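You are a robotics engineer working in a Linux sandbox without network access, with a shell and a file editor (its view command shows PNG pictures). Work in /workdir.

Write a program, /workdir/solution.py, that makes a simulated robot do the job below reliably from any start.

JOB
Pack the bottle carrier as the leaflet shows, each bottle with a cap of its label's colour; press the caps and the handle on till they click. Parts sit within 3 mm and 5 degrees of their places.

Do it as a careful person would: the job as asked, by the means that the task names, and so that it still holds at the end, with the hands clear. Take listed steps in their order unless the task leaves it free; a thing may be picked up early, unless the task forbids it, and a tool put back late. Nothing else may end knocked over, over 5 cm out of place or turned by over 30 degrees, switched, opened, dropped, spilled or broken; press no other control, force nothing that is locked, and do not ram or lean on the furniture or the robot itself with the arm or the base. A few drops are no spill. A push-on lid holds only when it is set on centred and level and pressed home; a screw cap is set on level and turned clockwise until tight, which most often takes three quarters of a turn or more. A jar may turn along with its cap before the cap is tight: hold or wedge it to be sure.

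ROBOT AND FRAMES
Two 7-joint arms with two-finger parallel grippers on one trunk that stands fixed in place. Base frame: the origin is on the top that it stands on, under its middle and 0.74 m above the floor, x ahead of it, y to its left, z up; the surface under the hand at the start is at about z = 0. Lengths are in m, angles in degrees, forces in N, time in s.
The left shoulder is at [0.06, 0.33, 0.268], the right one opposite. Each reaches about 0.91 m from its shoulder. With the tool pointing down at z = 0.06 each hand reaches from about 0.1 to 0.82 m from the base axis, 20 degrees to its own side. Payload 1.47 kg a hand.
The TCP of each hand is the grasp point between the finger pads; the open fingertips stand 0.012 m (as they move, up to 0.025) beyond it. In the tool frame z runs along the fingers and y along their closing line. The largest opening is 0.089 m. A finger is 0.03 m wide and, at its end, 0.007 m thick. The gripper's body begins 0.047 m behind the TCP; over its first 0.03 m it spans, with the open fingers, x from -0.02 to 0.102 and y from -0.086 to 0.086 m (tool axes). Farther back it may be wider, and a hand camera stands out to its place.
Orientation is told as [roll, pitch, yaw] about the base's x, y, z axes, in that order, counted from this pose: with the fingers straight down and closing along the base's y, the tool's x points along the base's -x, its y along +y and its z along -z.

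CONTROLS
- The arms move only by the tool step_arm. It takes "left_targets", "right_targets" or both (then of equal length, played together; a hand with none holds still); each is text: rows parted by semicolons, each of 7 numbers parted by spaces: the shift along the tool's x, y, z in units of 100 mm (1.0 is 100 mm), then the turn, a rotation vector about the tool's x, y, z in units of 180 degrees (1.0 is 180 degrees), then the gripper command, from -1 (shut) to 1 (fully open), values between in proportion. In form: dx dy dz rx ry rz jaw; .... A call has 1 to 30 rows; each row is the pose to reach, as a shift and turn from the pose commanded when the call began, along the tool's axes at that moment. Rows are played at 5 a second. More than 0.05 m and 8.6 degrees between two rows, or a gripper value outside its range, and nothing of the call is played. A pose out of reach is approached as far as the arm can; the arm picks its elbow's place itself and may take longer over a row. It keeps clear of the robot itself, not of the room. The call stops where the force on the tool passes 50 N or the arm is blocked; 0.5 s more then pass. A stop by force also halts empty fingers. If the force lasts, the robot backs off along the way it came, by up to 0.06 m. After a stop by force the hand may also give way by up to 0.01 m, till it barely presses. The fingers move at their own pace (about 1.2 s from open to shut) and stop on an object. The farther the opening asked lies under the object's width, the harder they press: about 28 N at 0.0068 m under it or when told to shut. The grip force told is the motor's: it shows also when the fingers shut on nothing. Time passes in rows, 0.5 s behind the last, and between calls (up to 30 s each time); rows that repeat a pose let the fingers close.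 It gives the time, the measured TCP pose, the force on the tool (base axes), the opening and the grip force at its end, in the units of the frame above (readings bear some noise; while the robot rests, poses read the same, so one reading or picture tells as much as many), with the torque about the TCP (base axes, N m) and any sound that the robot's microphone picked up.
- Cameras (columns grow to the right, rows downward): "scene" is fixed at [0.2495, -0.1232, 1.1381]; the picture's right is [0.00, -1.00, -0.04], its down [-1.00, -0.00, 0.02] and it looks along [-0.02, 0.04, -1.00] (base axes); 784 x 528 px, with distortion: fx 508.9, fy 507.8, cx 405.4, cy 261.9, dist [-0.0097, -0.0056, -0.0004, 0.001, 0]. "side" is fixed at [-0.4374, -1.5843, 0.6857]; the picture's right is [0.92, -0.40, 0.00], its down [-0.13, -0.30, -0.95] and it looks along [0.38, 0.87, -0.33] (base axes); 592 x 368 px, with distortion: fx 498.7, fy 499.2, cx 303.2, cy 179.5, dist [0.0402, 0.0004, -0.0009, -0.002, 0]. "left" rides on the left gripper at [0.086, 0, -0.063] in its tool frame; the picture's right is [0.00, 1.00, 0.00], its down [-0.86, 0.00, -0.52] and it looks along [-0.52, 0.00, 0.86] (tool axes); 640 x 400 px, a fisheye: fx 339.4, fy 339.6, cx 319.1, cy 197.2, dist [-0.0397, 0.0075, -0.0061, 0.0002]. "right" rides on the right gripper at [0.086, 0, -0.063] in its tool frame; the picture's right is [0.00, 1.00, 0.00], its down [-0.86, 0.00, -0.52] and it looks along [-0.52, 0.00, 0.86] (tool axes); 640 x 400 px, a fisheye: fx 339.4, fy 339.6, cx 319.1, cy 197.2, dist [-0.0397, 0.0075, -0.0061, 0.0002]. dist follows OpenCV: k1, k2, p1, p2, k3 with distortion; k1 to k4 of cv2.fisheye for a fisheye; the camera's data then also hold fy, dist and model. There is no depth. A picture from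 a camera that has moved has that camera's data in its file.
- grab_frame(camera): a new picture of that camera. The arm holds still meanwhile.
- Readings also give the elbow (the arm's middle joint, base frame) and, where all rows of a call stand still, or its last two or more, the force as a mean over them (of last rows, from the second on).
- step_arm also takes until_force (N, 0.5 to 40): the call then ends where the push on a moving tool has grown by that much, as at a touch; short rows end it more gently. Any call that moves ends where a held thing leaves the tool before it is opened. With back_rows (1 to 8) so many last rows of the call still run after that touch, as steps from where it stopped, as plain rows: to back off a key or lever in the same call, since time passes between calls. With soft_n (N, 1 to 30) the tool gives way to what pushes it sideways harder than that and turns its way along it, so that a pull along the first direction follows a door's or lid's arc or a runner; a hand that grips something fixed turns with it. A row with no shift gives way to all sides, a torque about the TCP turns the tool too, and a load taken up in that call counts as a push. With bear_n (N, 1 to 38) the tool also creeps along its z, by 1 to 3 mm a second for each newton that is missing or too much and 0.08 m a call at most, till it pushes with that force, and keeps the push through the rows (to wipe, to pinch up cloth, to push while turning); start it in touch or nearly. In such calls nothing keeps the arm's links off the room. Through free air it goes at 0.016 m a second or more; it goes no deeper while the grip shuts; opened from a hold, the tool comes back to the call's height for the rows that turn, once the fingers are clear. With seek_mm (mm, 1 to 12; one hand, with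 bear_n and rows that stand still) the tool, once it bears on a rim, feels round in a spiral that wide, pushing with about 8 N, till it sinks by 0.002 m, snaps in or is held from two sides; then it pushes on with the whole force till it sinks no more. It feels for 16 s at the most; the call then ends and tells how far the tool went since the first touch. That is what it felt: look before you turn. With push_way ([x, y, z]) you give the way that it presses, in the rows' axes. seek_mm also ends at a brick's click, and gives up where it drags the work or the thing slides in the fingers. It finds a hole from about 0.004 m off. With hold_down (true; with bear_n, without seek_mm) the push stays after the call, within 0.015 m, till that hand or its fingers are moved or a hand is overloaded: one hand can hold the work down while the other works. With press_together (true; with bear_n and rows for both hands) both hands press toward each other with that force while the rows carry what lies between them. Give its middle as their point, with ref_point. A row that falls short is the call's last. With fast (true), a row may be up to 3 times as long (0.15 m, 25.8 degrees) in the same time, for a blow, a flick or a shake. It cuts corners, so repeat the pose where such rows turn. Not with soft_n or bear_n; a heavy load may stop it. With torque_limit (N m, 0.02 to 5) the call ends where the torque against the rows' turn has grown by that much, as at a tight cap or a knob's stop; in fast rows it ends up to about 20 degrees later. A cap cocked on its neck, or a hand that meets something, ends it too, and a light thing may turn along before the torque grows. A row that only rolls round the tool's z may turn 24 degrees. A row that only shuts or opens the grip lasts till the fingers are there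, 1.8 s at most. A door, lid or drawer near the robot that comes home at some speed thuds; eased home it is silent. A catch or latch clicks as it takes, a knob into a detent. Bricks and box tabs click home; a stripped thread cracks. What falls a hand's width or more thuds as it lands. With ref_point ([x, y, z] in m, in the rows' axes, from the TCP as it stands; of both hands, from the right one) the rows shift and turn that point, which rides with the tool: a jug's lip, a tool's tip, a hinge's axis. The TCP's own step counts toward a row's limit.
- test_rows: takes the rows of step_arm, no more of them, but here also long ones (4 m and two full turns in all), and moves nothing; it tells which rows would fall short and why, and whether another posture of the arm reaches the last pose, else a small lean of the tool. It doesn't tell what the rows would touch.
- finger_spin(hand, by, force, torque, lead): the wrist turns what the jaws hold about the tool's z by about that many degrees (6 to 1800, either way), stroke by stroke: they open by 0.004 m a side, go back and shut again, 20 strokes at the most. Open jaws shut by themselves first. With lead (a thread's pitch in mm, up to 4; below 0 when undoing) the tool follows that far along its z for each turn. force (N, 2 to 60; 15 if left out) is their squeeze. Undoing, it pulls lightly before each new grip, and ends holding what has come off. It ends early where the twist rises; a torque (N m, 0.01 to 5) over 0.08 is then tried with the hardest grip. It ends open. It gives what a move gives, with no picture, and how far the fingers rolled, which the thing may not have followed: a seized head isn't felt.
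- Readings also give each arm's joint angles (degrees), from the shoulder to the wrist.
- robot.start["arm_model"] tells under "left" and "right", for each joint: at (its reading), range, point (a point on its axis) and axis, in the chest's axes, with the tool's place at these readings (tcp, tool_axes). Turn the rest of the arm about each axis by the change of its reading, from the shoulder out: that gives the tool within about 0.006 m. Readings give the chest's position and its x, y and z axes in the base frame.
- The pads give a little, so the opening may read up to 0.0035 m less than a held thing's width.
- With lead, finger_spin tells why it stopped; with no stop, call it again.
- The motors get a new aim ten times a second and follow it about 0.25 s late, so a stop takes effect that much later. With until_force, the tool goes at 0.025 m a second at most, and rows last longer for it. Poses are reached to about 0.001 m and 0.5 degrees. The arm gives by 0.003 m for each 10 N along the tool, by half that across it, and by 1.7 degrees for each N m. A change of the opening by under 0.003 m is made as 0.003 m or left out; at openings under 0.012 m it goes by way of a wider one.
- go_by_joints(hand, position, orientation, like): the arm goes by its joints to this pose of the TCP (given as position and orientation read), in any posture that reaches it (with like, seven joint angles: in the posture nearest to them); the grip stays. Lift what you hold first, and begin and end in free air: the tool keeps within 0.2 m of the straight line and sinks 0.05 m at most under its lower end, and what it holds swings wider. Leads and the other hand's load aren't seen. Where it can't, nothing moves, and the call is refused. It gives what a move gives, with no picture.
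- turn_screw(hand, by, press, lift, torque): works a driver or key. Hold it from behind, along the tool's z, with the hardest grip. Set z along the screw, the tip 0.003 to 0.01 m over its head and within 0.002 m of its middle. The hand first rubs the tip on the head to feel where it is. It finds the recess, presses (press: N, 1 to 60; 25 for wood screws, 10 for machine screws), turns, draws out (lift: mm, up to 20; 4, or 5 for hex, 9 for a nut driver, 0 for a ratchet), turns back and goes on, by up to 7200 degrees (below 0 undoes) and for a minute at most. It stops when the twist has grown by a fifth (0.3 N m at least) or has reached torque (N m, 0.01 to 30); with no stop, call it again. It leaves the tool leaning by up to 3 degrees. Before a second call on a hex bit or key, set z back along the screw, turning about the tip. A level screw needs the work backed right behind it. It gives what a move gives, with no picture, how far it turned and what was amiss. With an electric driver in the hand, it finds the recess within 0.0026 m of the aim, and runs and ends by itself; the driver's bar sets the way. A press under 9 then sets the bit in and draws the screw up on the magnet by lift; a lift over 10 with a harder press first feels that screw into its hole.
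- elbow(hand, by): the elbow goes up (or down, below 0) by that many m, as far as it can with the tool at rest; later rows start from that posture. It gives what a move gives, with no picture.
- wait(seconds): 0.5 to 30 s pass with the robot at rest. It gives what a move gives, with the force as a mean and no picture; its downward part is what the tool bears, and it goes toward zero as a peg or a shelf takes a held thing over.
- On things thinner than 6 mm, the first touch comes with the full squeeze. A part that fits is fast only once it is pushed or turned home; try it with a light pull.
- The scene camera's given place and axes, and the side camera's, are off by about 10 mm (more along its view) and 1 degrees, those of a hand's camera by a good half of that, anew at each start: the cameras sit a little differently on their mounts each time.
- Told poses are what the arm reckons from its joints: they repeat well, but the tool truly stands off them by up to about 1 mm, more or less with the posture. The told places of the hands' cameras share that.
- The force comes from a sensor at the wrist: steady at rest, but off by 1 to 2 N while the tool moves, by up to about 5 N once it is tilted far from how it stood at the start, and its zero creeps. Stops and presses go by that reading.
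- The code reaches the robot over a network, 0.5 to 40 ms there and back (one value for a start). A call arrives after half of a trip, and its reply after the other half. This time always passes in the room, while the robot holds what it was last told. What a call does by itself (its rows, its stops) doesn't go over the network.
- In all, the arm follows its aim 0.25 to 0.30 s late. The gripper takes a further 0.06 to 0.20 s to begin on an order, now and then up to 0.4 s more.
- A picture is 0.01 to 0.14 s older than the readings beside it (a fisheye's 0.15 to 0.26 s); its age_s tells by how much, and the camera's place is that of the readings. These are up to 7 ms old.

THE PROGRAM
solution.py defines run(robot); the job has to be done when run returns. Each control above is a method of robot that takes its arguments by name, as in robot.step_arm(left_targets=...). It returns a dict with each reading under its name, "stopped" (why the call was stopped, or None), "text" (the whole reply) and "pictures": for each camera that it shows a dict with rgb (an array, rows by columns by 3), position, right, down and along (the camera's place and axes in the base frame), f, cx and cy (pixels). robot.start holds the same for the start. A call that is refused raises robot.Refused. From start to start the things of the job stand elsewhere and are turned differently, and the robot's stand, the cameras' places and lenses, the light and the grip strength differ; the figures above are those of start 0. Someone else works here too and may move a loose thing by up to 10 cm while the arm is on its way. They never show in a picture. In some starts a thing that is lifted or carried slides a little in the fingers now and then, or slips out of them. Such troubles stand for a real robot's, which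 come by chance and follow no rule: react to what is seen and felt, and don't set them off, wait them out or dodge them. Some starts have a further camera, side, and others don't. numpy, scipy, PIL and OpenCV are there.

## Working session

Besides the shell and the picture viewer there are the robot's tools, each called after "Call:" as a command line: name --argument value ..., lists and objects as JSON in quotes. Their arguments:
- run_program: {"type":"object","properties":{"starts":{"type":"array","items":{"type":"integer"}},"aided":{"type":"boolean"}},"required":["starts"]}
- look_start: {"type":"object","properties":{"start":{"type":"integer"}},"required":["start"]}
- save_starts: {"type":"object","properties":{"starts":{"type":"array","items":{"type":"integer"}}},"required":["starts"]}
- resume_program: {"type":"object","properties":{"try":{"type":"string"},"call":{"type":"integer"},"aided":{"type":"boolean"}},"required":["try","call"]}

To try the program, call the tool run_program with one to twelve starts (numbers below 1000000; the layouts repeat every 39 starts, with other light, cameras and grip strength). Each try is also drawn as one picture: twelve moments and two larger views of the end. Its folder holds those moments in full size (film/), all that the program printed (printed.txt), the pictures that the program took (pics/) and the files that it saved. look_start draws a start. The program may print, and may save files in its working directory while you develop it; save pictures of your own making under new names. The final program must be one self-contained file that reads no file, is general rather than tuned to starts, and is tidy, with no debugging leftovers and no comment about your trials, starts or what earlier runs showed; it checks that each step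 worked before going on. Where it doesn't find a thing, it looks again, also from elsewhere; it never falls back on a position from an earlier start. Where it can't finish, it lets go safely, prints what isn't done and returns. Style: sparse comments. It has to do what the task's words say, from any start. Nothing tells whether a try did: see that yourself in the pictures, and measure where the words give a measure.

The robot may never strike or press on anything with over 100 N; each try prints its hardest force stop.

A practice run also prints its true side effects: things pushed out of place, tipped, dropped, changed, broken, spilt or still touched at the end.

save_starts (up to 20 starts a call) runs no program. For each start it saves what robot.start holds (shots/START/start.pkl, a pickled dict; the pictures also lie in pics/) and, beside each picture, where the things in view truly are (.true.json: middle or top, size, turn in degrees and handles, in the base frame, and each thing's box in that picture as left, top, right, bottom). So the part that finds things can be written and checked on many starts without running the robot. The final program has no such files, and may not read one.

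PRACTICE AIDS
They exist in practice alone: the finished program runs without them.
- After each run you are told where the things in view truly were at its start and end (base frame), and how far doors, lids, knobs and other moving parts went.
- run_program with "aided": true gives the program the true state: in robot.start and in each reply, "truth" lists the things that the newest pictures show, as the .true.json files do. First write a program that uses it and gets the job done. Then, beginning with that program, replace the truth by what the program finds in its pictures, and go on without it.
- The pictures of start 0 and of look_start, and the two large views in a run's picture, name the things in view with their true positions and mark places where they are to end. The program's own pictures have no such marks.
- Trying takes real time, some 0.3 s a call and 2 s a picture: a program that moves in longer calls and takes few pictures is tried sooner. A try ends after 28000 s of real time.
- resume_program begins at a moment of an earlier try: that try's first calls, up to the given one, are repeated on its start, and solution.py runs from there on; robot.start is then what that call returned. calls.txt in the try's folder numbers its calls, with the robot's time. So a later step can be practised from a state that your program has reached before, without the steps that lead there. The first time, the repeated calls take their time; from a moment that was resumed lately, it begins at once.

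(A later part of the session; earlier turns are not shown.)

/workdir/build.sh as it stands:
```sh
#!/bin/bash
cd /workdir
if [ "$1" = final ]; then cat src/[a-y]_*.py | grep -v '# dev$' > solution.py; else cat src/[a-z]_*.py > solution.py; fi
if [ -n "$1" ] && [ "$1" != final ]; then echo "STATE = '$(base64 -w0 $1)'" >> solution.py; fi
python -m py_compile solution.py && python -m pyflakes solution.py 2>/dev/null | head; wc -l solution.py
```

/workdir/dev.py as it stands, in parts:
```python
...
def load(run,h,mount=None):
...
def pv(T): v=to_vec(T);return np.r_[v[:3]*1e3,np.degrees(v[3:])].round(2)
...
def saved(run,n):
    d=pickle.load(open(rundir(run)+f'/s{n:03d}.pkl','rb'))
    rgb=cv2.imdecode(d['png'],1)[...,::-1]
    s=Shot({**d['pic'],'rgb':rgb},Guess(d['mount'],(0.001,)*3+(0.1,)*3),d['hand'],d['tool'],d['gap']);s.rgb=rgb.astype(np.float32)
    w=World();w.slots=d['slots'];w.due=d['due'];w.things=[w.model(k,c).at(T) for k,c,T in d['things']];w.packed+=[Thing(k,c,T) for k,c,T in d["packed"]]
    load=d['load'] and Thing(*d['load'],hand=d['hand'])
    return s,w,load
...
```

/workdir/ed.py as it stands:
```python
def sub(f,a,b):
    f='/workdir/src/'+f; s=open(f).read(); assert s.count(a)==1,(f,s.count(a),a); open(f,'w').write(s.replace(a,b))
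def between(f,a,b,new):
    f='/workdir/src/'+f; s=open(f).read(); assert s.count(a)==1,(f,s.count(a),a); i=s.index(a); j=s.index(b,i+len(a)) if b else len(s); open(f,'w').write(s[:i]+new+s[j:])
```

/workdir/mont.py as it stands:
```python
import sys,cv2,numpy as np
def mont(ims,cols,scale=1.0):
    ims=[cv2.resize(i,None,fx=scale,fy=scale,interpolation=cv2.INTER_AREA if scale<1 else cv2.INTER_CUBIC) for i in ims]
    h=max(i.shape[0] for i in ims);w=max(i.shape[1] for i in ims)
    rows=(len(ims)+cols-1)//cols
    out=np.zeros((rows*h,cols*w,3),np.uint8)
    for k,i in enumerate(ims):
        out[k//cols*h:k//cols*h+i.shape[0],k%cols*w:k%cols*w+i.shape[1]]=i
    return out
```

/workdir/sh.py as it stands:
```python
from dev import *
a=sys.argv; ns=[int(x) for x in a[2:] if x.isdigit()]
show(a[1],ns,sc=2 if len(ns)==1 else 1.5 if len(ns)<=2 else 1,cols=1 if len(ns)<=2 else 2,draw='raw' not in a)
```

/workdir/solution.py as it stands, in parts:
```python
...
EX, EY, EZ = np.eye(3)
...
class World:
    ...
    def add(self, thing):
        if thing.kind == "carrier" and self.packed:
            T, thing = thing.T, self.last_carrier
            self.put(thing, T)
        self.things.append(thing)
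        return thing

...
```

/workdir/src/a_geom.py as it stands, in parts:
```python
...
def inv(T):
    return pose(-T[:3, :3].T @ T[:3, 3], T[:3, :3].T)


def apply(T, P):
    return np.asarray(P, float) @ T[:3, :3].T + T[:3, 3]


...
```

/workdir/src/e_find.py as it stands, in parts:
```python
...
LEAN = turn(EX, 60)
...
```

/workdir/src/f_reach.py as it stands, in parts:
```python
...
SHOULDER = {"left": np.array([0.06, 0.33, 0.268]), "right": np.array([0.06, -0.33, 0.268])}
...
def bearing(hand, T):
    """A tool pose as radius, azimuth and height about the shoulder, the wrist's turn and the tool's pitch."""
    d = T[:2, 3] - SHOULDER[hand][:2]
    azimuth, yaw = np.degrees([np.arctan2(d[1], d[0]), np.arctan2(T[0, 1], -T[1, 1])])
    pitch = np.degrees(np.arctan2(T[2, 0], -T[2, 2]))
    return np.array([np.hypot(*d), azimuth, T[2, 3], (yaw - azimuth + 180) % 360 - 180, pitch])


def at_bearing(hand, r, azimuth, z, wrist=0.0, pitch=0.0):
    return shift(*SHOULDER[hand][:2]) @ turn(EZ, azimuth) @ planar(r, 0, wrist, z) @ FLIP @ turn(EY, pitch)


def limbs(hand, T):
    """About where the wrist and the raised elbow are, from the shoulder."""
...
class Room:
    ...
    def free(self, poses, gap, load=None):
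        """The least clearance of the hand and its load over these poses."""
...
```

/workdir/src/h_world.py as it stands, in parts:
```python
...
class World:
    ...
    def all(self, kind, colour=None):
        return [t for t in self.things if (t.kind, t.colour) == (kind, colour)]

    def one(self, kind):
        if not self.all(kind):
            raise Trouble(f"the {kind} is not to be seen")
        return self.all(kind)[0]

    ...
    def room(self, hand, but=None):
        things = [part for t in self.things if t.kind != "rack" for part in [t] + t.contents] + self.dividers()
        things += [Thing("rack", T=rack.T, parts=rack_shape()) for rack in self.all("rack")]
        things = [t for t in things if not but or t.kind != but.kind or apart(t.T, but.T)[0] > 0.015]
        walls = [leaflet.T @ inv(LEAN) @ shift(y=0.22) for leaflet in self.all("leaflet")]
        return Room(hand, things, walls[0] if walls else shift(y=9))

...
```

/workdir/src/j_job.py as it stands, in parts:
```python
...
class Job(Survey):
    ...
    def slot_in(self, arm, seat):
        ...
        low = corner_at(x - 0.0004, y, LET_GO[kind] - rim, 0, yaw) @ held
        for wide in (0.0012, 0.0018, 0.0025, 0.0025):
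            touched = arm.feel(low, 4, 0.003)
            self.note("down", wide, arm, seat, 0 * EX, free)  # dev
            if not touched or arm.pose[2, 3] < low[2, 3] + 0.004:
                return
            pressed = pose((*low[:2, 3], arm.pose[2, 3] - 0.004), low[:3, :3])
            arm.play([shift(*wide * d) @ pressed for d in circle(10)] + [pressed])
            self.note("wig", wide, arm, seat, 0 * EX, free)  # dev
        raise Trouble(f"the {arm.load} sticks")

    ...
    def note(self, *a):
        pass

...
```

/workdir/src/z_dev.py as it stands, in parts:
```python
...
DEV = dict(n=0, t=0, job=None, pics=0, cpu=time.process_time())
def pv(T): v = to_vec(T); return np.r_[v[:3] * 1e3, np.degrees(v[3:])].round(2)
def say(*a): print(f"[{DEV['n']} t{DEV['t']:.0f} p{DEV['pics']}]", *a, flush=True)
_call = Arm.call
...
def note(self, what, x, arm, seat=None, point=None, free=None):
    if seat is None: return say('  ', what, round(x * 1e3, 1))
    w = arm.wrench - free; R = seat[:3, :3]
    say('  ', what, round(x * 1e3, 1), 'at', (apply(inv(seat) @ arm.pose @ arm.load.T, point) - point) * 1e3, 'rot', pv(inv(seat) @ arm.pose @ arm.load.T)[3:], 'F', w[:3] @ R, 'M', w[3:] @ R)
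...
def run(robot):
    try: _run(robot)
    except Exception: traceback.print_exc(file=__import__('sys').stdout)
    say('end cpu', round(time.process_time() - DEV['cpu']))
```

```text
[62 t81 p16] prepare None lea(534,-139) gbot(440,238) rbot(429,167) bbot(457,-73) rcap(428,-204) han(463,611) car(314,-186) rac(429,-394) gbot(351,61) bbot(305,143) gcap(295,-492) bcap(268,-330) rbot(345,312) gcap(187,-336) rcap(196,-252) bcap(140,-227)
[62 t81 p16] pack long divider
[66 t85 p17] go_over ===== long divider right lon(465,-410) [ 0.42 -6.89  0.07 73.82 30.  ]
[70 t95 p18] measure long divider [-1.67 -0.12  0.01  0.   -0.    0.02]
[73 t99 p18] grip 0 0.0048 26.7
[82 t111 p20] measure carrier [ 0.3  -0.06 -0.29 -0.03 -0.01  0.03]
[82 t111 p20] go_to_seat [ 0.32 32.71  0.16 30.1  29.9 ]
[85 t116 p20]    rim -1.0 at [-9.15 19.35 64.2 ] rot [-0.03  0.19  0.16] F [-0.18 -0.09  0.6 ] M [0.02 0.05 0.02]
[88 t119 p20]    rim 1.0 at [ 9.52 19.91 64.44] rot [-0.03  0.09  0.16] F [-0.18  0.13  1.1 ] M [-0.01 -0.03 -0.01]
[92 t122 p20]    peck 6.0 at [-1.   -0.24 60.06] rot [0.06 2.49 0.21] F [-0.09 -0.05 -0.1 ] M [ 0.   -0.02  0.02]
[94 t124 p20]    peck 6.5 at [-0.31  0.48 60.7 ] rot [-0.02  2.99 -0.34] F [ 0.09 -0.4   0.  ] M [0.05 0.01 0.02]
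Traceback (most recent call last):
  File "solution.py", line 1722, in run
    try: _run(robot)
         ~~~~^^^^^^^
  File "solution.py", line 1637, in run
    Job(robot).work()
    ~~~~~~~~~~~~~~~^^
  File "solution.py", line 1624, in work
    self.pack(step, attempt)
    ~~~~~~~~~^^^^^^^^^^^^^^^
  File "solution.py", line 1705, in pack
    dump(self, 0); say('pack', str(step)); return _pack(self, step, *a)
                                                  ~~~~~^^^^^^^^^^^^^^^^
  File "solution.py", line 1609, in pack
    self.slot_in(arm, seat) if kind in HALF else self.push_in(arm, seat, 13 if attempt else 5)
    ~~~~~~~~~~~~^^^^^^^^^^^
  File "solution.py", line 1551, in slot_in
    self.note("down", wide, arm, seat, 0 * EX, free)  # dev
                                               ^^^^
NameError: name 'free' is not defined
[96 t126 p20] end cpu 13

start 15: the program ran to its end; ended at 132 s after 96 calls; force stops 0; side effects: bc long is still touched; picture: runs/022_start15/film.png
truly, at the start (base frame, m): wooden bottle carrier middle [0.295, -0.25, 0.089], turned -90.0 degrees; long divider middle [0.415, -0.501, 0.038], turned -78.0 degrees; short divider middle [0.336, -0.518, 0.038], turned -78.0 degrees; short divider middle [0.376, -0.509, 0.038], turned -78.0 degrees; oil bottle middle [0.142, -0.202, 0.063], turned -102.0 degrees; oil bottle middle [0.206, 0.067, 0.063], turned 85.0 degrees; vinegar bottle middle [0.285, -0.012, 0.063], turned 93.0 degrees; vinegar bottle middle [0.212, -0.053, 0.063], turned -167.0 degrees; must bottle middle [0.027, -0.121, 0.063], turned -108.0 degrees; must bottle middle [0.361, -0.071, 0.063], turned 44.0 degrees; green bottle cap middle [0.206, -0.571, 0.014], turned 170.0 degrees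; green bottle cap middle [0.11, -0.547, 0.014], turned 80.0 degrees; red bottle cap middle [0.153, -0.267, 0.014], turned -77.0 degrees; red bottle cap middle [0.211, -0.191, 0.014], turned -101.0 degrees; blue bottle cap middle [0.536, -0.582, 0.014], turned -50.0 degrees; blue bottle cap middle [0.392, -0.37, 0.014], turned -141.0 degrees
truly, at the end (base frame, m): wooden bottle carrier middle [0.295, -0.25, 0.089], turned -90.0 degrees; long divider middle [0.295, -0.25, 0.07], turned -90.0 degrees; short divider middle [0.336, -0.518, 0.038], turned -78.0 degrees; short divider middle [0.375, -0.509, 0.038], turned -78.0 degrees; oil bottle middle [0.142, -0.202, 0.063], turned -102.0 degrees; oil bottle middle [0.206, 0.067, 0.063], turned 85.0 degrees; vinegar bottle middle [0.285, -0.012, 0.063], turned 93.0 degrees; vinegar bottle middle [0.212, -0.053, 0.063], turned -167.0 degrees; must bottle middle [0.027, -0.121, 0.063], turned -108.0 degrees; must bottle middle [0.361, -0.071, 0.063], turned 44.0 degrees; green bottle cap middle [0.206, -0.571, 0.014], turned 170.0 degrees; green bottle cap middle [0.11, -0.547, 0.014], turned 80.0 degrees; red bottle cap middle [0.153, -0.267, 0.014], turned -77.0 degrees; red bottle cap middle [0.211, -0.191, 0.014], turned -101.0 degrees; blue bottle cap middle [0.536, -0.582, 0.014], turned -50.0 degrees; blue bottle cap middle [0.392, -0.37, 0.014], turned -141.0 degrees
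f t
[32 t39 p9]    test_rows left hand would fall short: row 25 (row 25: joint 7 at its end (1 is at the shoulder); short by 0.001 m and 81.0 degrees; another posture of the arm r
[36 t47 p10] calibrate left [ 1.72 -3.67 -1.29 -0.45 -0.24  0.25] [ 294.59 -249.6     0.      0.      0.     89.92]
[44 t63 p11]    elbow right 0.03748642610373559 [-0.1241, -0.2989, 0.5]
[58 t79 p15] see right ~han(428,-219)9
[58 t79 p15] calibrate right [ 0.84 -2.91  5.03 -0.14  0.04  0.22] [ 294.5  -250.01    0.      0.      0.     90.11]
[62 t84 p16] see right ~han(437,-233)17
[62 t84 p16] prepare None lea(536,-287) car(293,-249) rac(375,-509) bbot(358,-69) bcap(392,-369) han(437,-233) bcap(536,-580) gbot(140,-203) rbot(210,-53) bbot(25,-122) gcap(184,69) rcap(153,-268) rcap(210,-192) rbot(284,-9) gbot(204,70) gcap(110,-549)
[62 t84 p16] pack long divider
[66 t90 p17] go_over ===== long divider right lon(415,-500) [  0.41 -29.07   0.07 -48.63  30.  ]
[70 t100 p18] measure long divider [-0.96 -0.6   0.13  0.   -0.    0.16]
[73 t104 p18] grip 0 0.0048 26.3
[82 t116 p20] measure carrier [ 0.01 -0.25 -0.05  0.03 -0.04  0.2 ]
[82 t116 p20] go_to_seat [   0.24   11.84    0.16 -101.94   29.9 ]
[85 t121 p20]    rim -1.0 at [-9.21 20.63 63.82] rot [ 0.06  0.04 -0.15] F [ 0.2 -0.5  0. ] M [0.06 0.02 0.04]
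[88 t124 p20]    rim 1.0 at [ 9.31 20.06 64.27] rot [ 0.06 -0.06 -0.15] F [0.4 0.1 0.9] M [-0.07  0.02 -0.04]
[92 t127 p20]    peck 6.0 at [-1.39 -0.41 59.78] rot [-0.2   2.84 -0.1 ] F [0.1 0.  0.8] M [-0.02  0.07 -0.01]
[94 t129 p20]    peck 6.5 at [ 0.38 -0.45 60.56] rot [-0.2   2.94 -0.1 ] F [-0.  -0.3  0.2] M [ 0.04 -0.02  0.02]
Traceback (most recent call last):
  File "solution.py", line 1722, in run
    try: _run(robot)
         ~~~~^^^^^^^
  File "solution.py", line 1637, in run
    Job(robot).work()
    ~~~~~~~~~~~~~~~^^
  File "solution.py", line 1624, in work
    self.pack(step, attempt)
    ~~~~~~~~~^^^^^^^^^^^^^^^
  File "solution.py", line 1705, in pack
    dump(self, 0); say('pack', str(step)); return _pack(self, step, *a)
                                                  ~~~~~^^^^^^^^^^^^^^^^
  File "solution.py", line 1609, in pack
    self.slot_in(arm, seat) if kind in HALF else self.push_in(arm, seat, 13 if attempt else 5)
    ~~~~~~~~~~~~^^^^^^^^^^^
  File "solution.py", line 1551, in slot_in
    self.note("down", wide, arm, seat, 0 * EX, free)  # dev
                                               ^^^^
NameError: name 'free' is not defined
[96 t132 p20] end cpu 13

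start 16: the program ran to its end; ended at 128 s after 85 calls; force stops 0; side effects: bc long is still touched; picture: runs/022_start16/film.png
truly, at the start (base frame, m): wooden bottle carrier middle [0.289, 0.261, 0.089], turned -89.0 degrees; long divider middle [0.446, -0.022, 0.038], turned -115.0 degrees; short divider middle [0.374, 0.012, 0.038], turned -115.0 degrees; short divider middle [0.41, -0.005, 0.038], turned -115.0 degrees; oil bottle middle [0.197, 0.651, 0.063], turned 138.0 degrees; oil bottle middle [0.427, 0.365, 0.063], turned 40.0 degrees; vinegar bottle middle [0.328, 0.523, 0.063], turned 134.0 degrees; vinegar bottle middle [0.436, 0.568, 0.063], turned -63.0 degrees; must bottle middle [0.186, 0.292, 0.063], turned 116.0 degrees; must bottle middle [0.056, 0.532, 0.063], turned -41.0 degrees; green bottle cap middle [0.186, 0.163, 0.014], turned -140.0 degrees; green bottle cap middle [0.317, 0.04, 0.014], turned -133.0 degrees; red bottle cap middle [0.295, -0.057, 0.014], turned 93.0 degrees; red bottle cap middle [0.068, 0.175, 0.014], turned -8.0 degrees; blue bottle cap middle [0.443, 0.147, 0.014], turned -179.0 degrees; blue bottle cap middle [0.407, 0.197, 0.014], turned -90.0 degrees
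truly, at the end (base frame, m): wooden bottle carrier middle [0.29, 0.261, 0.089], turned -89.0 degrees; long divider middle [0.289, 0.26, 0.07], turned -89.0 degrees; short divider middle [0.374, 0.012, 0.038], turned -115.0 degrees; short divider middle [0.41, -0.005, 0.038], turned -115.0 degrees; oil bottle middle [0.197, 0.651, 0.063], turned 138.0 degrees; oil bottle middle [0.427, 0.365, 0.063], turned 40.0 degrees; vinegar bottle middle [0.328, 0.523, 0.063], turned 134.0 degrees; vinegar bottle middle [0.436, 0.568, 0.063], turned -63.0 degrees; must bottle middle [0.186, 0.292, 0.063], turned 116.0 degrees; must bottle middle [0.056, 0.532, 0.063], turned -41.0 degrees; green bottle cap middle [0.186, 0.163, 0.014], turned -140.0 degrees; green bottle cap middle [0.317, 0.04, 0.014], turned -133.0 degrees; red bottle cap middle [0.295, -0.057, 0.014], turned 93.0 degrees; red bottle cap middle [0.068, 0.175, 0.014], turned -8.0 degrees; blue bottle cap middle [0.443, 0.147, 0.014], turned -179.0 degrees; blue bottle cap middle [0.407, 0.197, 0.014], turned -90.0 degrees
left ~rcap(66,176)19
[24 t39 p8]    elbow left 0.01291091588100568 [-0.11, 0.2991, 0.51]
[26 t40 p9] see left ~gbot(197,654)35
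[29 t45 p9]    elbow left 0.034466494993226016 [-0.131, 0.331, 0.4961]
[31 t46 p10] see left +gcap(185,162)
[31 t46 p10] calibrate left [ 1.93  0.54 -0.63 -0.14  0.1  -0.39] [289.23 260.62   0.     0.     0.    90.7 ]
[33 t54 p10]    elbow left 0.016091128799851306 [0.003, 0.3291, 0.5601]
[50 t77 p14] see right ~han(160,434)20
[50 t77 p14] calibrate right [-4.01 -5.9   9.88  0.15 -0.07  0.09] [288.75 260.65   0.     0.     0.    90.78]
[50 t77 p14] prepare ('green', 'red', 'blue') lea(513,210) car(289,261) gbot(428,365) rbot(328,525) rbot(438,573) bcap(407,197) bcap(444,147) rac(412,-6) gcap(318,40) rcap(297,-57) rcap(68,174) gbot(197,654) bbot(185,291) bbot(52,535) han(160,434) gcap(186,163)
[50 t77 p14] pack long divider
[54 t83 p15] go_over ===== long divider right lon(445,-23) [ 0.52 40.13  0.07 24.55 30.  ]
[58 t93 p16] measure long divider [ 0.08 -0.48 -0.14 -0.03  0.    0.09]
[61 t97 p16] grip 0 0.0048 26.3
[70 t111 p18] measure carrier [ 0.35  0.35 -0.19 -0.02  0.06  0.08]
[70 t111 p18] go_to_seat [ 0.66 69.86  0.16 20.94 30.2 ]
[73 t116 p18]    rim -1.0 at [-9.85 19.87 64.2 ] rot [0.07 0.17 0.07] F [-0.59  0.71  0.4 ] M [-0.09 -0.02 -0.05]
[76 t120 p18]    rim 1.0 at [ 8.88 20.43 64.11] rot [ 0.07 -0.03  0.07] F [ 0.1 -0.3  0.6] M [ 0.03 -0.07  0.02]
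[81 t123 p18]    peck 6.0 at [-1.04 -0.46 59.67] rot [0.16 2.73 0.21] F [ 0.4   0.19 -0.  ] M [-0.03  0.04 -0.01]
[83 t125 p18]    peck 6.5 at [-0.47 -0.13 60.16] rot [0.07 2.83 0.16] F [ 0.2 -0.3  0.1] M [ 0.02 -0.04  0.02]
Traceback (most recent call last):
  File "solution.py", line 1722, in run
    try: _run(robot)
         ~~~~^^^^^^^
  File "solution.py", line 1637, in run
    Job(robot).work()
    ~~~~~~~~~~~~~~~^^
  File "solution.py", line 1624, in work
    self.pack(step, attempt)
    ~~~~~~~~~^^^^^^^^^^^^^^^
  File "solution.py", line 1705, in pack
    dump(self, 0); say('pack', str(step)); return _pack(self, step, *a)
                                                  ~~~~~^^^^^^^^^^^^^^^^
  File "solution.py", line 1609, in pack
    self.slot_in(arm, seat) if kind in HALF else self.push_in(arm, seat, 13 if attempt else 5)
    ~~~~~~~~~~~~^^^^^^^^^^^
  File "solution.py", line 1551, in slot_in
    self.note("down", wide, arm, seat, 0 * EX, free)  # dev
                                               ^^^^
NameError: name 'free' is not defined
[85 t128 p18] end cpu 13

start 17: the program ran to its end; ended at 47 s after 44 calls; force stops 1, the hardest at 66 N; side effects: none; picture: runs/022_start17/film.png
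truly, at the start (base frame, m): wooden bottle carrier middle [0.364, -0.406, 0.089], turned -139.0 degrees; long divider middle [0.641, -0.362, 0.038], turned -76.0 degrees; short divider middle [0.564, -0.382, 0.038], turned -76.0 degrees; short divider middle [0.602, -0.372, 0.038], turned -76.0 degrees; oil bottle middle [0.172, -0.34, 0.063], turned 10.0 degrees; oil bottle middle [0.205, -0.096, 0.063], turned 24.0 degrees; vinegar bottle middle [0.095, -0.22, 0.063], turned -82.0 degrees; vinegar bottle middle [0.465, -0.183, 0.063], turned 6.0 degrees; must bottle middle [0.021, -0.127, 0.063], turned -101.0 degrees; must bottle middle [0.321, -0.066, 0.063], turned -85.0 degrees; green bottle cap middle [0.735, -0.567, 0.014], turned -144.0 degrees; green bottle cap middle [0.374, -0.694, 0.014], turned -30.0 degrees; red bottle cap middle [0.475, -0.504, 0.014], turned 87.0 degrees; red bottle cap middle [0.386, -0.588, 0.014], turned 91.0 degrees; blue bottle cap middle [0.345, -0.294, 0.014], turned 110.0 degrees; blue bottle cap middle [0.415, -0.256, 0.014], turned -29.0 degrees
truly, at the end (base frame, m): wooden bottle carrier middle [0.364, -0.406, 0.089], turned -139.0 degrees; long divider middle [0.641, -0.362, 0.038], turned -76.0 degrees; short divider middle [0.564, -0.382, 0.038], turned -76.0 degrees; short divider middle [0.602, -0.372, 0.038], turned -76.0 degrees; oil bottle middle [0.172, -0.34, 0.063], turned 10.0 degrees; oil bottle middle [0.205, -0.096, 0.063], turned 24.0 degrees; vinegar bottle middle [0.095, -0.22, 0.063], turned -82.0 degrees; vinegar bottle middle [0.465, -0.183, 0.063], turned 6.0 degrees; must bottle middle [0.021, -0.127, 0.063], turned -101.0 degrees; must bottle middle [0.321, -0.066, 0.063], turned -85.0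 degrees; green bottle cap middle [0.735, -0.567, 0.014], turned -144.0 degrees; green bottle cap middle [0.374, -0.694, 0.014], turned -30.0 degrees; red bottle cap middle [0.475, -0.504, 0.014], turned 87.0 degrees; red bottle cap middle [0.386, -0.588, 0.014], turned 91.0 degrees; blue bottle cap middle [0.345, -0.294, 0.014], turned 110.0 degrees; blue bottle cap middle [0.415, -0.256, 0.014], turned -29.0 degrees
[4 t2 p2] see left +lea(476,-106) +car(365,-405) +rac(603,-368) +gbot(174,-339) +rbot(467,-182) +bbot(322,-65) +gcap(215,-105) +bcap(416,-254) +bcap(346,-292) +han(291,-221)
[8 t8 p4] see right +gcap(738,-568) +rcap(477,-504) +rcap(388,-588)
[9 t8 p5] see None +gbot(190,-77) +rbot(81,-203) +bbot(4,-110)
[15 t16 p7] see left ~gcap(731,-563)9 ~rbot(91,-217)18 ~bbot(14,-123)16
[27 t27 p10] calibrate left [ 4.61  1.08 -0.22  0.4  -0.02  0.25] [ 362.6  -405.91    0.      0.      0.     41.15]
[40 t43 p12]    elbow right 0.016002470231185506 [-0.0381, -0.3701, 0.546]
Traceback (most recent call last):
  File "solution.py", line 1722, in run
    try: _run(robot)
         ~~~~^^^^^^^
  File "solution.py", line 1637, in run
    Job(robot).work()
    ~~~~~~~~~~~~~~~^^
  File "solution.py", line 1620, in work
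    self.prepare()
    ~~~~~~~~~~~~^^
  File "solution.py", line 1710, in prepare
    if STATE is None: return _prepare(self)
                             ~~~~~~~~^^^^^^
  File "solution.py", line 1667, in g
    r = f(*a, **k); m = show(r, *a)
  File "solution.py", line 1267, in prepare
    self.calibrate(arm)
    ~~~~~~~~~~~~~~^^^^^
  File "solution.py", line 1667, in g
    r = f(*a, **k); m = show(r, *a)
  File "solution.py", line 1227, in calibrate
    shot = self.view(apply(carrier.T, (0, 0, 0.05)), height, [arm.hand], wrist)
  File "solution.py", line 1217, in view
    arm.travel(T, rooms[arm.hand])
    ~~~~~~~~~~^^^^^^^^^^^^^^^^^^^^
  File "solution.py", line 1027, in travel
    self.play(path)
    ~~~~~~~~~^^^^^^
  File "solution.py", line 940, in play
    raise Trouble(f"the {self.hand} arm stopped: {stopped}")
<run_path>.Trouble: the right arm stopped: stopped in row 11 (left hand): the force on the tool passed its limit at 66 N (the readings are from after the stop) (hand on the other arm); the commanded pose is now the measured one
[44 t47 p13] end cpu 8

start 18: the program ran to its end; ended at 127 s after 98 calls; force stops 0; side effects: bc long is still touched; picture: runs/022_start18/film.png
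truly, at the start (base frame, m): wooden bottle carrier middle [0.333, -0.071, 0.089], turned -5.0 degrees; long divider middle [0.469, -0.431, 0.038], turned -110.0 degrees; short divider middle [0.393, -0.404, 0.038], turned -110.0 degrees; short divider middle [0.431, -0.417, 0.038], turned -110.0 degrees; oil bottle middle [0.135, 0.123, 0.063], turned 37.0 degrees; oil bottle middle [0.228, 0.149, 0.063], turned 49.0 degrees; vinegar bottle middle [0.24, 0.054, 0.063], turned 46.0 degrees; vinegar bottle middle [0.338, 0.088, 0.063], turned 35.0 degrees; must bottle middle [0.521, 0.194, 0.063], turned -95.0 degrees; must bottle middle [0.172, 0.226, 0.063], turned 138.0 degrees; green bottle cap middle [0.415, -0.201, 0.014], turned -40.0 degrees; green bottle cap middle [0.182, -0.444, 0.014], turned 139.0 degrees; red bottle cap middle [0.285, -0.221, 0.014], turned 165.0 degrees; red bottle cap middle [0.186, -0.387, 0.014], turned 114.0 degrees; blue bottle cap middle [0.355, -0.3, 0.014], turned 18.0 degrees; blue bottle cap middle [0.285, -0.492, 0.014], turned -175.0 degrees
truly, at the end (base frame, m): wooden bottle carrier middle [0.333, -0.072, 0.089], turned -4.0 degrees; long divider middle [0.333, -0.072, 0.07], turned 176.0 degrees; short divider middle [0.393, -0.404, 0.038], turned -110.0 degrees; short divider middle [0.431, -0.418, 0.038], turned -110.0 degrees; oil bottle middle [0.135, 0.123, 0.063], turned 37.0 degrees; oil bottle middle [0.228, 0.149, 0.063], turned 49.0 degrees; vinegar bottle middle [0.24, 0.054, 0.063], turned 46.0 degrees; vinegar bottle middle [0.338, 0.088, 0.063], turned 35.0 degrees; must bottle middle [0.521, 0.194, 0.063], turned -95.0 degrees; must bottle middle [0.172, 0.226, 0.063], turned 138.0 degrees;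 green bottle cap middle [0.415, -0.201, 0.014], turned -40.0 degrees; green bottle cap middle [0.182, -0.444, 0.014], turned 139.0 degrees; red bottle cap middle [0.285, -0.221, 0.014], turned 165.0 degrees; red bottle cap middle [0.186, -0.387, 0.014], turned 114.0 degrees; blue bottle cap middle [0.355, -0.3, 0.014], turned 18.0 degrees; blue bottle cap middle [0.285, -0.492, 0.014], turned -175.0 degrees
[37 t42 p10] see left ~han(188,-179)9
[37 t42 p10] calibrate left [ 0.39  0.29 -8.17  0.66  0.15 -0.35] [332.61 -71.51   0.     0.     0.   175.52]
[41 t47 p11] see left -bbot(527,244) ~gbot(227,148)8
[45 t58 p11]    elbow right 0.0493127309302549 [-0.02, -0.3139, 0.554]
[51 t63 p13] see right ~rac(429,-416)13
[55 t67 p14] see right ~han(184,-160)20
[59 t72 p15] see right ~han(184,-183)23
[59 t72 p15] calibrate right [ 1.44  2.79  3.85 -0.16  0.4  -0.64] [332.83 -71.36   0.     0.     0.   175.59]
[63 t77 p16] prepare None lea(502,-128) car(333,-71) rac(431,-417) rbot(337,89) bbot(523,193) gcap(416,-200) rcap(286,-221) bcap(356,-299) gbot(132,127) gbot(227,153) rbot(238,55) han(189,-182) gcap(183,230) rcap(184,-388) bcap(282,-495)
[63 t77 p16] pack long divider
[67 t81 p17] go_over ===== long divider right lon(469,-431) [ 0.43 -9.65  0.07 79.95 30.  ]
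[71 t91 p18] measure long divider [-1.41  0.22  0.05 -0.01  0.    0.02]
[74 t95 p18] grip 0 0.0048 26.2
[78 t103 p18]    elbow right 0.08575675593952159 [-0.0541, -0.3891, 0.5369]
[84 t111 p20] measure carrier [ 0.7  -0.44 -0.27  0.01  0.01  0.07]
[84 t111 p20] go_to_seat [  0.4   40.2    0.16 -44.63  30.  ]
[87 t116 p20]    rim -1.0 at [-8.52 20.09 64.28] rot [-0.19  0.09 -0.14] F [-0.3  -0.02  0.8 ] M [-0.    0.05  0.01]
[90 t119 p20]    rim 1.0 at [10.15 19.88 63.99] rot [-0.19 -0.11 -0.14] F [0.18 0.21 0.4 ] M [-0.05 -0.03 -0.02]
[94 t122 p20]    peck 6.0 at [-0.61 -0.51 60.48] rot [-0.01  2.66 -0.04] F [ 0.51 -0.16 -0.5 ] M [0.04 0.02 0.03]
[96 t124 p20]    peck 6.5 at [ 0.85 -0.02 61.1 ] rot [ 0.08  2.76 -0.19] F [0.48 0.24 0.5 ] M [ 0.   -0.02 -0.06]
Traceback (most recent call last):
  File "solution.py", line 1722, in run
    try: _run(robot)
         ~~~~^^^^^^^
  File "solution.py", line 1637, in run
    Job(robot).work()
    ~~~~~~~~~~~~~~~^^
  File "solution.py", line 1624, in work
    self.pack(step, attempt)
    ~~~~~~~~~^^^^^^^^^^^^^^^
  File "solution.py", line 1705, in pack
    dump(self, 0); say('pack', str(step)); return _pack(self, step, *a)
                                                  ~~~~~^^^^^^^^^^^^^^^^
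  File "solution.py", line 1609, in pack
    self.slot_in(arm, seat) if kind in HALF else self.push_in(arm, seat, 13 if attempt else 5)
    ~~~~~~~~~~~~^^^^^^^^^^^
  File "solution.py", line 1551, in slot_in
    self.note("down", wide, arm, seat, 0 * EX, free)  # dev
                                               ^^^^
NameError: name 'free' is not defined
[98 t127 p20] end cpu 13
```

```bash
cd /workdir; cat > chk.py <<'E'
import symtable,builtins,sys,ast
src=open('solution.py').read(); top=symtable.symtable(src,'s','exec')
known={s.get_name() for s in top.get_symbols() if s.is_assigned() or s.is_imported() or s.is_namespace()}|set(dir(builtins))|{'__class__','__classdict__'}
used=set()
def walk(t):
    for s in t.get_symbols():
        if s.is_referenced() and s.is_global():
            used.add(s.get_name())
            if s.get_name() not in known: print('UNDEFINED',s.get_name(),'in',t.get_name())
        if t.get_type()=='function' and s.is_local() and not s.is_referenced() and not s.is_parameter() and s.get_name()[0] not in '_.' and not any(s.get_name() in str(getattr(c,'get_frees',tuple)()) for c in t.get_children()): print('unused',s.get_name(),'in',t.get_name())
    for c in t.get_children(): walk(c)
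walk(top)
tree=ast.parse(src)
attrs={n.attr for n in ast.walk(tree) if isinstance(n,ast.Attribute) and isinstance(n.ctx,ast.Store)}|{n.name for n in ast.walk(tree) if isinstance(n,ast.FunctionDef)}
for n in ast.walk(tree):
    if isinstance(n,ast.Attribute) and isinstance(n.value,ast.Name) and n.value.id in('self','arm','world','room') and n.attr not in attrs: print('ATTR?',n.value.id,n.attr,n.lineno)
if len(sys.argv)>1:
    loads={n.attr for n in ast.walk(tree) if isinstance(n,ast.Attribute) and isinstance(n.ctx,ast.Load)}|{n.id for n in ast.walk(tree) if isinstance(n,ast.Name) and isinstance(n.ctx,ast.Load)}
    print('never used:',sorted((attrs|known-set(dir(builtins)))-loads))
E
sed -i 's/python -m pyflakes solution.py 2>\/dev\/null | head/python chk.py/' build.sh
python - <<'E'
from ed import *
sub('z_dev.py','''def say(*a): print(f"[{DEV['n']} t{DEV['t']:.0f} p{DEV['pics']}]", *a, flush=True)''','''_print = print
def say(*a): _print(f"[{DEV['n']} t{DEV['t']:.0f} p{DEV['pics']}]", *a, file=open('log.txt', 'a'), flush=True)
def print(*a, **k): say('!!', *a); _print(*[str(x)[:130] for x in a])''')
sub('z_dev.py',"except Exception: traceback.print_exc(file=__import__('sys').stdout)","except Exception as e: say(traceback.format_exc()); _print('CRASH', repr(e)[:150])")
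sub('z_dev.py',"w = arm.wrench - free; R","w = arm.wrench - (0 if free is None else free); R")
sub('j_job.py','self.note("down", wide, arm, seat, 0 * EX, free)','self.note("down", wide, arm, seat, 0 * EX)')
sub('j_job.py','self.note("wig", wide, arm, seat, 0 * EX, free)','self.note("wig", wide, arm, seat, 0 * EX)')
E
./build.sh; grep -E "calib|measure|go_" runs/022_start6/printed.txt | cut -c1-150; python sh.py 22.6 19 21;  python - <<'E'
import cv2,numpy as np
a=cv2.imread('/workdir/v/a.png')[:,160:800]
ims=[cv2.resize(cv2.imread(f'/workdir/runs/022_start{k}/film.png')[600:,:640],(640,400)) for k in (10,12,17)]
cv2.imwrite('/workdir/v/a.png',np.hstack([a,np.vstack(ims)]))
E
```

```text
unused U in surface
unused across in divider_shape
unused far in route
unused high in route
unused uv in colour_order
unused x in colour_order
unused G in taking
unused lift in taking
unused ok in look
1726 solution.py
[38 t48 p10] calibrate left [-3.32 -3.09 11.64  0.07  0.64 -0.31] [248.26 -24.22   0.     0.     0.    90.99]
[59 t76 p15] calibrate right [  4.42  -2.64 -12.37   0.18  -0.32   0.82] [248.03 -23.34   0.     0.     0.    91.09]
[68 t86 p17] go_over ===== long divider right lon(415,-223) [ 0.38 21.3   0.07 68.19 30.  ]
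[72 t96 p18] measure long divider [-6.04  0.66 -0.    0.02  0.   -0.38]
[91 t121 p21] measure carrier [0.51 0.3  0.97 0.   0.02 0.13]
[91 t121 p21] go_to_seat [ 0.39 61.01  0.16 30.01 29.8 ]
```

View /workdir/v/a.png

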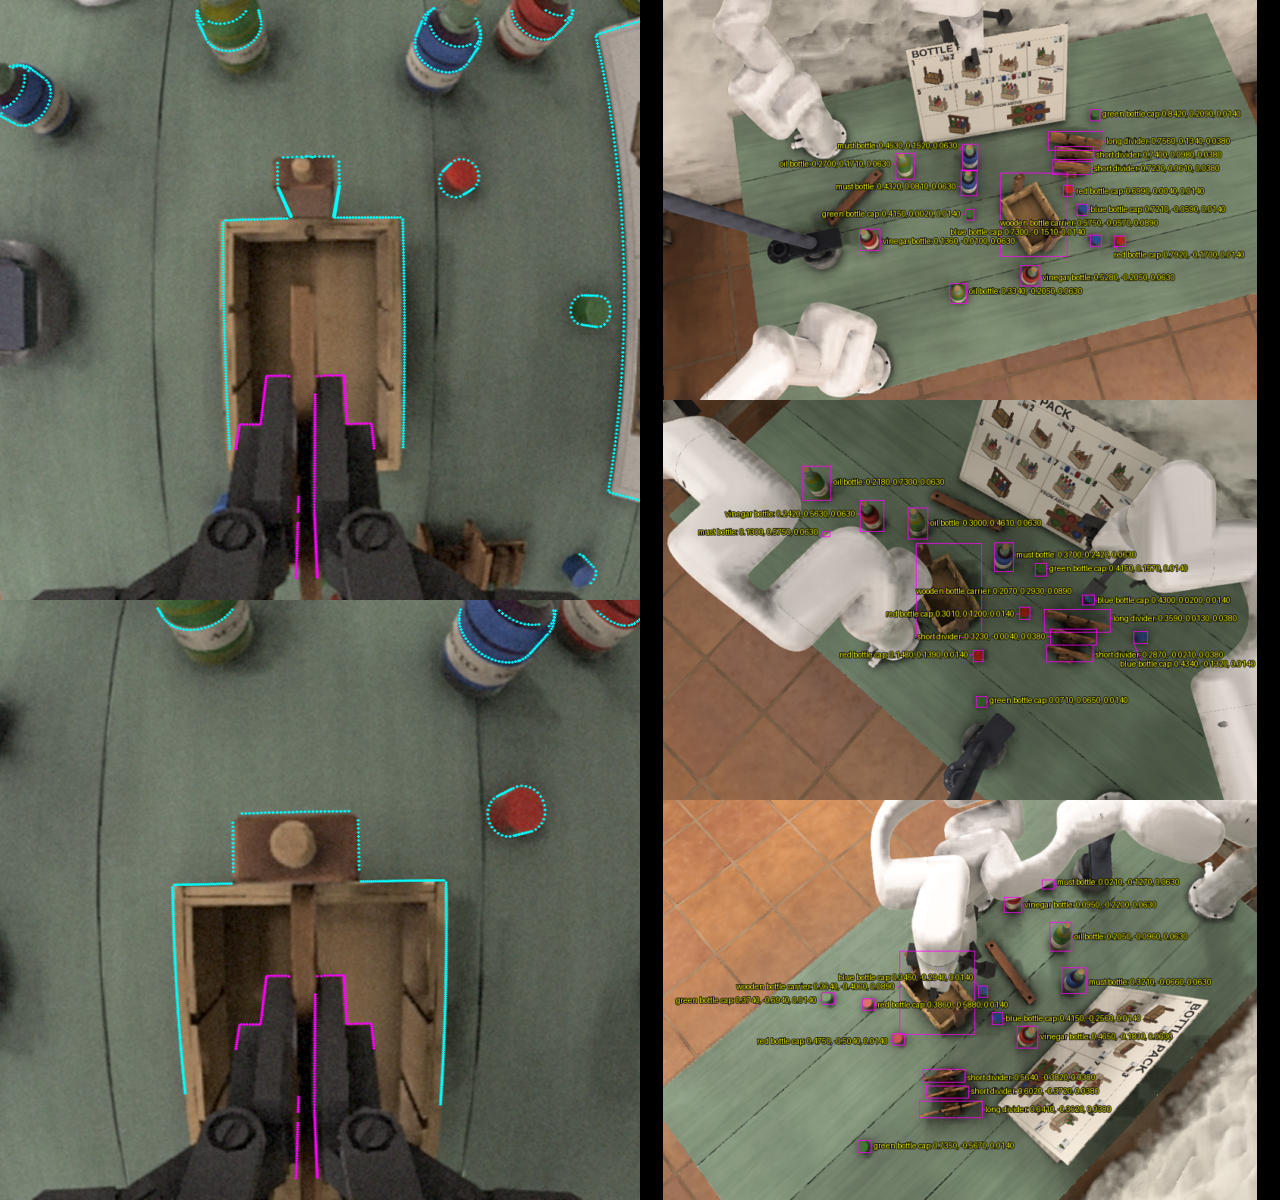

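```bash
cd /workdir; ls runs/022_start10/film runs/022_start10/pics | head -40 | tr '\n' ' '; python - <<'E'
import cv2,numpy as np,glob
f=sorted(glob.glob('/workdir/runs/022_start10/film/*.png'))
ims=[cv2.resize(cv2.imread(f[i]),(640,431)) for i in (7,9,10,11)]
cv2.imwrite('/workdir/v/a.png',np.vstack([np.hstack(ims[:2]),np.hstack(ims[2:])]))
E
cat > t29.py <<'E'
from dev import *
for n in (7,8,9,10):
    s,w,l=saved('22.10',n); print(bearing('left',s.base))
L=w.one('leaflet').T@inv(LEAN); print(pv(L)); W=w.room('left').wall
print(apply(inv(W),SHOULDER['left']))
for az in (70,45,95,20,0,-20):
    T=at_bearing('left',0.4,az,0.36); print(az,w.room('left').free([T],0.06),apply(inv(W),SHOULDER['left']+limbs('left',T))[:,1])
s,w,l=saved('22.12',2); print(pv(w.one('leaflet').T@inv(LEAN)) if w.all('leaflet') else None)
E
python t29.py
```

```text
runs/022_start10/film: 00_0s.png 01_6s.png 02_8s.png 03_8s.png 04_14s.png 05_21s.png 06_23s.png 07_29s.png 08_36s.png 09_36s.png 10_41s.png 11_46s.png  runs/022_start10/pics: 000_left.json 000_left.png 000_right.json 000_right.png 000_scene.json 000_scene.png 000_side.json 000_side.png 002_left.json 002_left.png 004_left.json 004_left.png 007_right.json 007_right.png 009_right.json 009_right.png 010_scene.json 010_scene.png 017_scene.json 017_scene.png 022_left.json 022_left.png 026_left.json 026_left.png 031_left.json [   0.64  -39.02    0.3  -100.78   -0.1 ]
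[  0.65 -36.78   0.23 -23.42  -0.1 ]
[  0.6  -40.27   0.27  40.31  20.  ]
[  0.64 -36.86   0.23 116.66   0.  ]
[555.17 230.56  -0.    -0.    -0.    -3.31]
[-0.5  -0.15  0.27]
70 -0.3972813865285261 [ 0.16 -0.17]
45 -0.2900365763685276 [ 0.09 -0.17]
95 -0.41334459435132004 [ 0.17 -0.17]
20 -0.11170617105677377 [-0.02 -0.16]
0 0.03 [-0.13 -0.15]
-20 0.03 [-0.24 -0.14]
None
```

View /workdir/v/a.png

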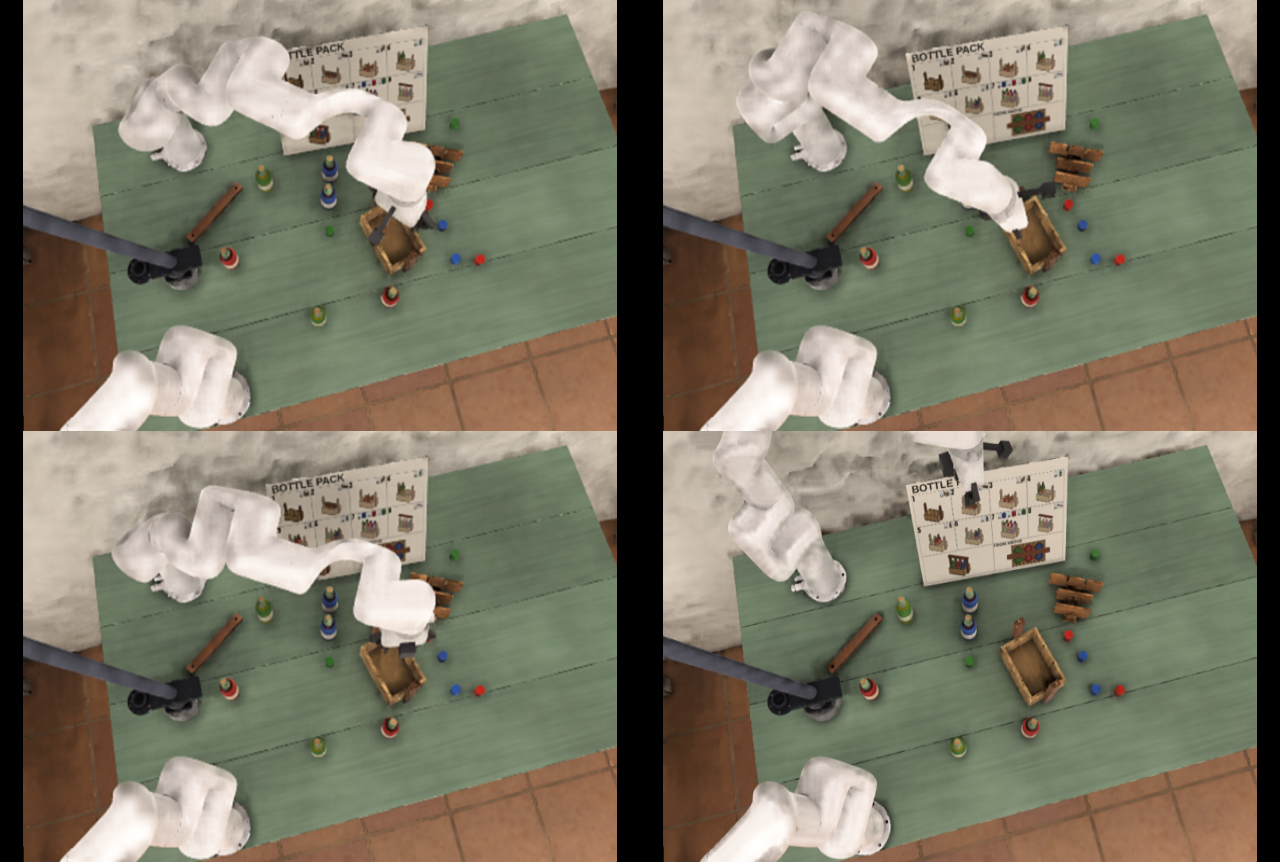

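```bash
cd /workdir; cat t26.py | head -40; python - <<'E'
import pickle
L=pickle.load(open('/workdir/lay.pkl','rb')); print(type(L)); x=L[0]; print(type(x), str(x)[:600])
E
ls t2[0-3].py t1[5-9].py | while read f; do echo "$f: $(sed -n 2,3p $f | cut -c1-130 | tr '\n' ' ')"; done
```

```text
from dev import *
from multiprocessing import Pool
NAME={'oil bottle':('bottle','green'),'vinegar bottle':('bottle','red'),'must bottle':('bottle','blue'),'wooden bottle carrier':('carrier',None)}
def key(n):
    if n in NAME: return NAME[n]
    if 'cap' in n: return ('cap',n.split()[0])
    if 'handle' in n: return ('handle',None)
    if n=='short divider': return ('rack',None)
def one(k):
    out=[]
    for cam in ('left','right','scene'):
        s=start_shot(k,cam)
        if s.hand: s.mount=Guess(np.eye(4),(0.004,0.004,0.009,0.5,0.5,0.5)); seat_camera(s)
        w=World(); w.see(s)
        for t in w.things:
            if t.kind=='leaflet': out.append((k,cam,'leaflet',0,t.merit)); continue
            d=[np.hypot(*(np.array(u['centre'][:2])-t.T[:2,3])) for u in s.truth if key(u['name'])==(t.kind,t.colour)]
            out.append((k,cam,str(t),min(d) if d else -1,t.merit))
    return out
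if __name__=='__main__':
    R=sum(Pool(2).map(one,range(39)),[])
    import collections
    print(collections.Counter((r[1]=='scene',r[2].split()[-1]) for r in R if r[3]<(0.05 if r[1]=='scene' else 0.02)))
    for r in R:
        if r[3]>=(0.05 if r[1]=='scene' else 0.02) : print(r)
<class 'dict'>
<class 'list'> [('carrier', None, array([[-0.42261826, -0.90630779,  0.        ,  0.333     ],
       [ 0.90630779, -0.42261826,  0.        , -0.14      ],
       [ 0.        ,  0.        ,  1.        ,  0.        ],
       [ 0.        ,  0.        ,  0.        ,  1.        ]])), ('long', None, array([[ 2.22044605e-16,  1.00000000e+00,  0.00000000e+00,
         4.35000000e-01],
       [-1.00000000e+00,  2.22044605e-16,  0.00000000e+00,
        -3.85000000e-01],
       [ 0.00000000e+00,  0.00000000e+00,  1.00000000e+00,
         8.00000000e-03],
       [ 0.00000000e+00,  0.00000000e+00,  0.00000000e+00,
     
t15.py: import sys NAME={'oil bottle':('bottle','green'),'vinegar bottle':('bottle','red'),'must bottle':('bottle','blue'),'wooden bottle carrier':(' 
t16.py: from t15 import * LL=pickle.load(open('leaf_left.pkl','rb'));LL.update(pickle.load(open('leaf_scene.pkl','rb'))) 
t17.py: LAY=pickle.load(open('lay.pkl','rb')) def goals(C,kind,colour): 
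t18.py: def fingers_fit(s):     F=fingers_in(s);best=None 
t19.py: ims=[] for n in (7,8,9,10,13,14,15,16,17,18,21,22,23,30,31,36): 
t20.py: for run in (17,18):   for n in range(7,38,2): 
t21.py: ims=[] for n,col,xy in ((34,'green',None),(44,'red',None),(59,'blue',None),(35,'green',1),(45,'red',1),(55,'blue',1),(60,'blue',1)): 
t22.py: def refit(s,load,others,T0):     down=-s.tool[2,:3]; out=[] 
t23.py: ims=[];i2=[] for n in (12,13,16,18): 
```

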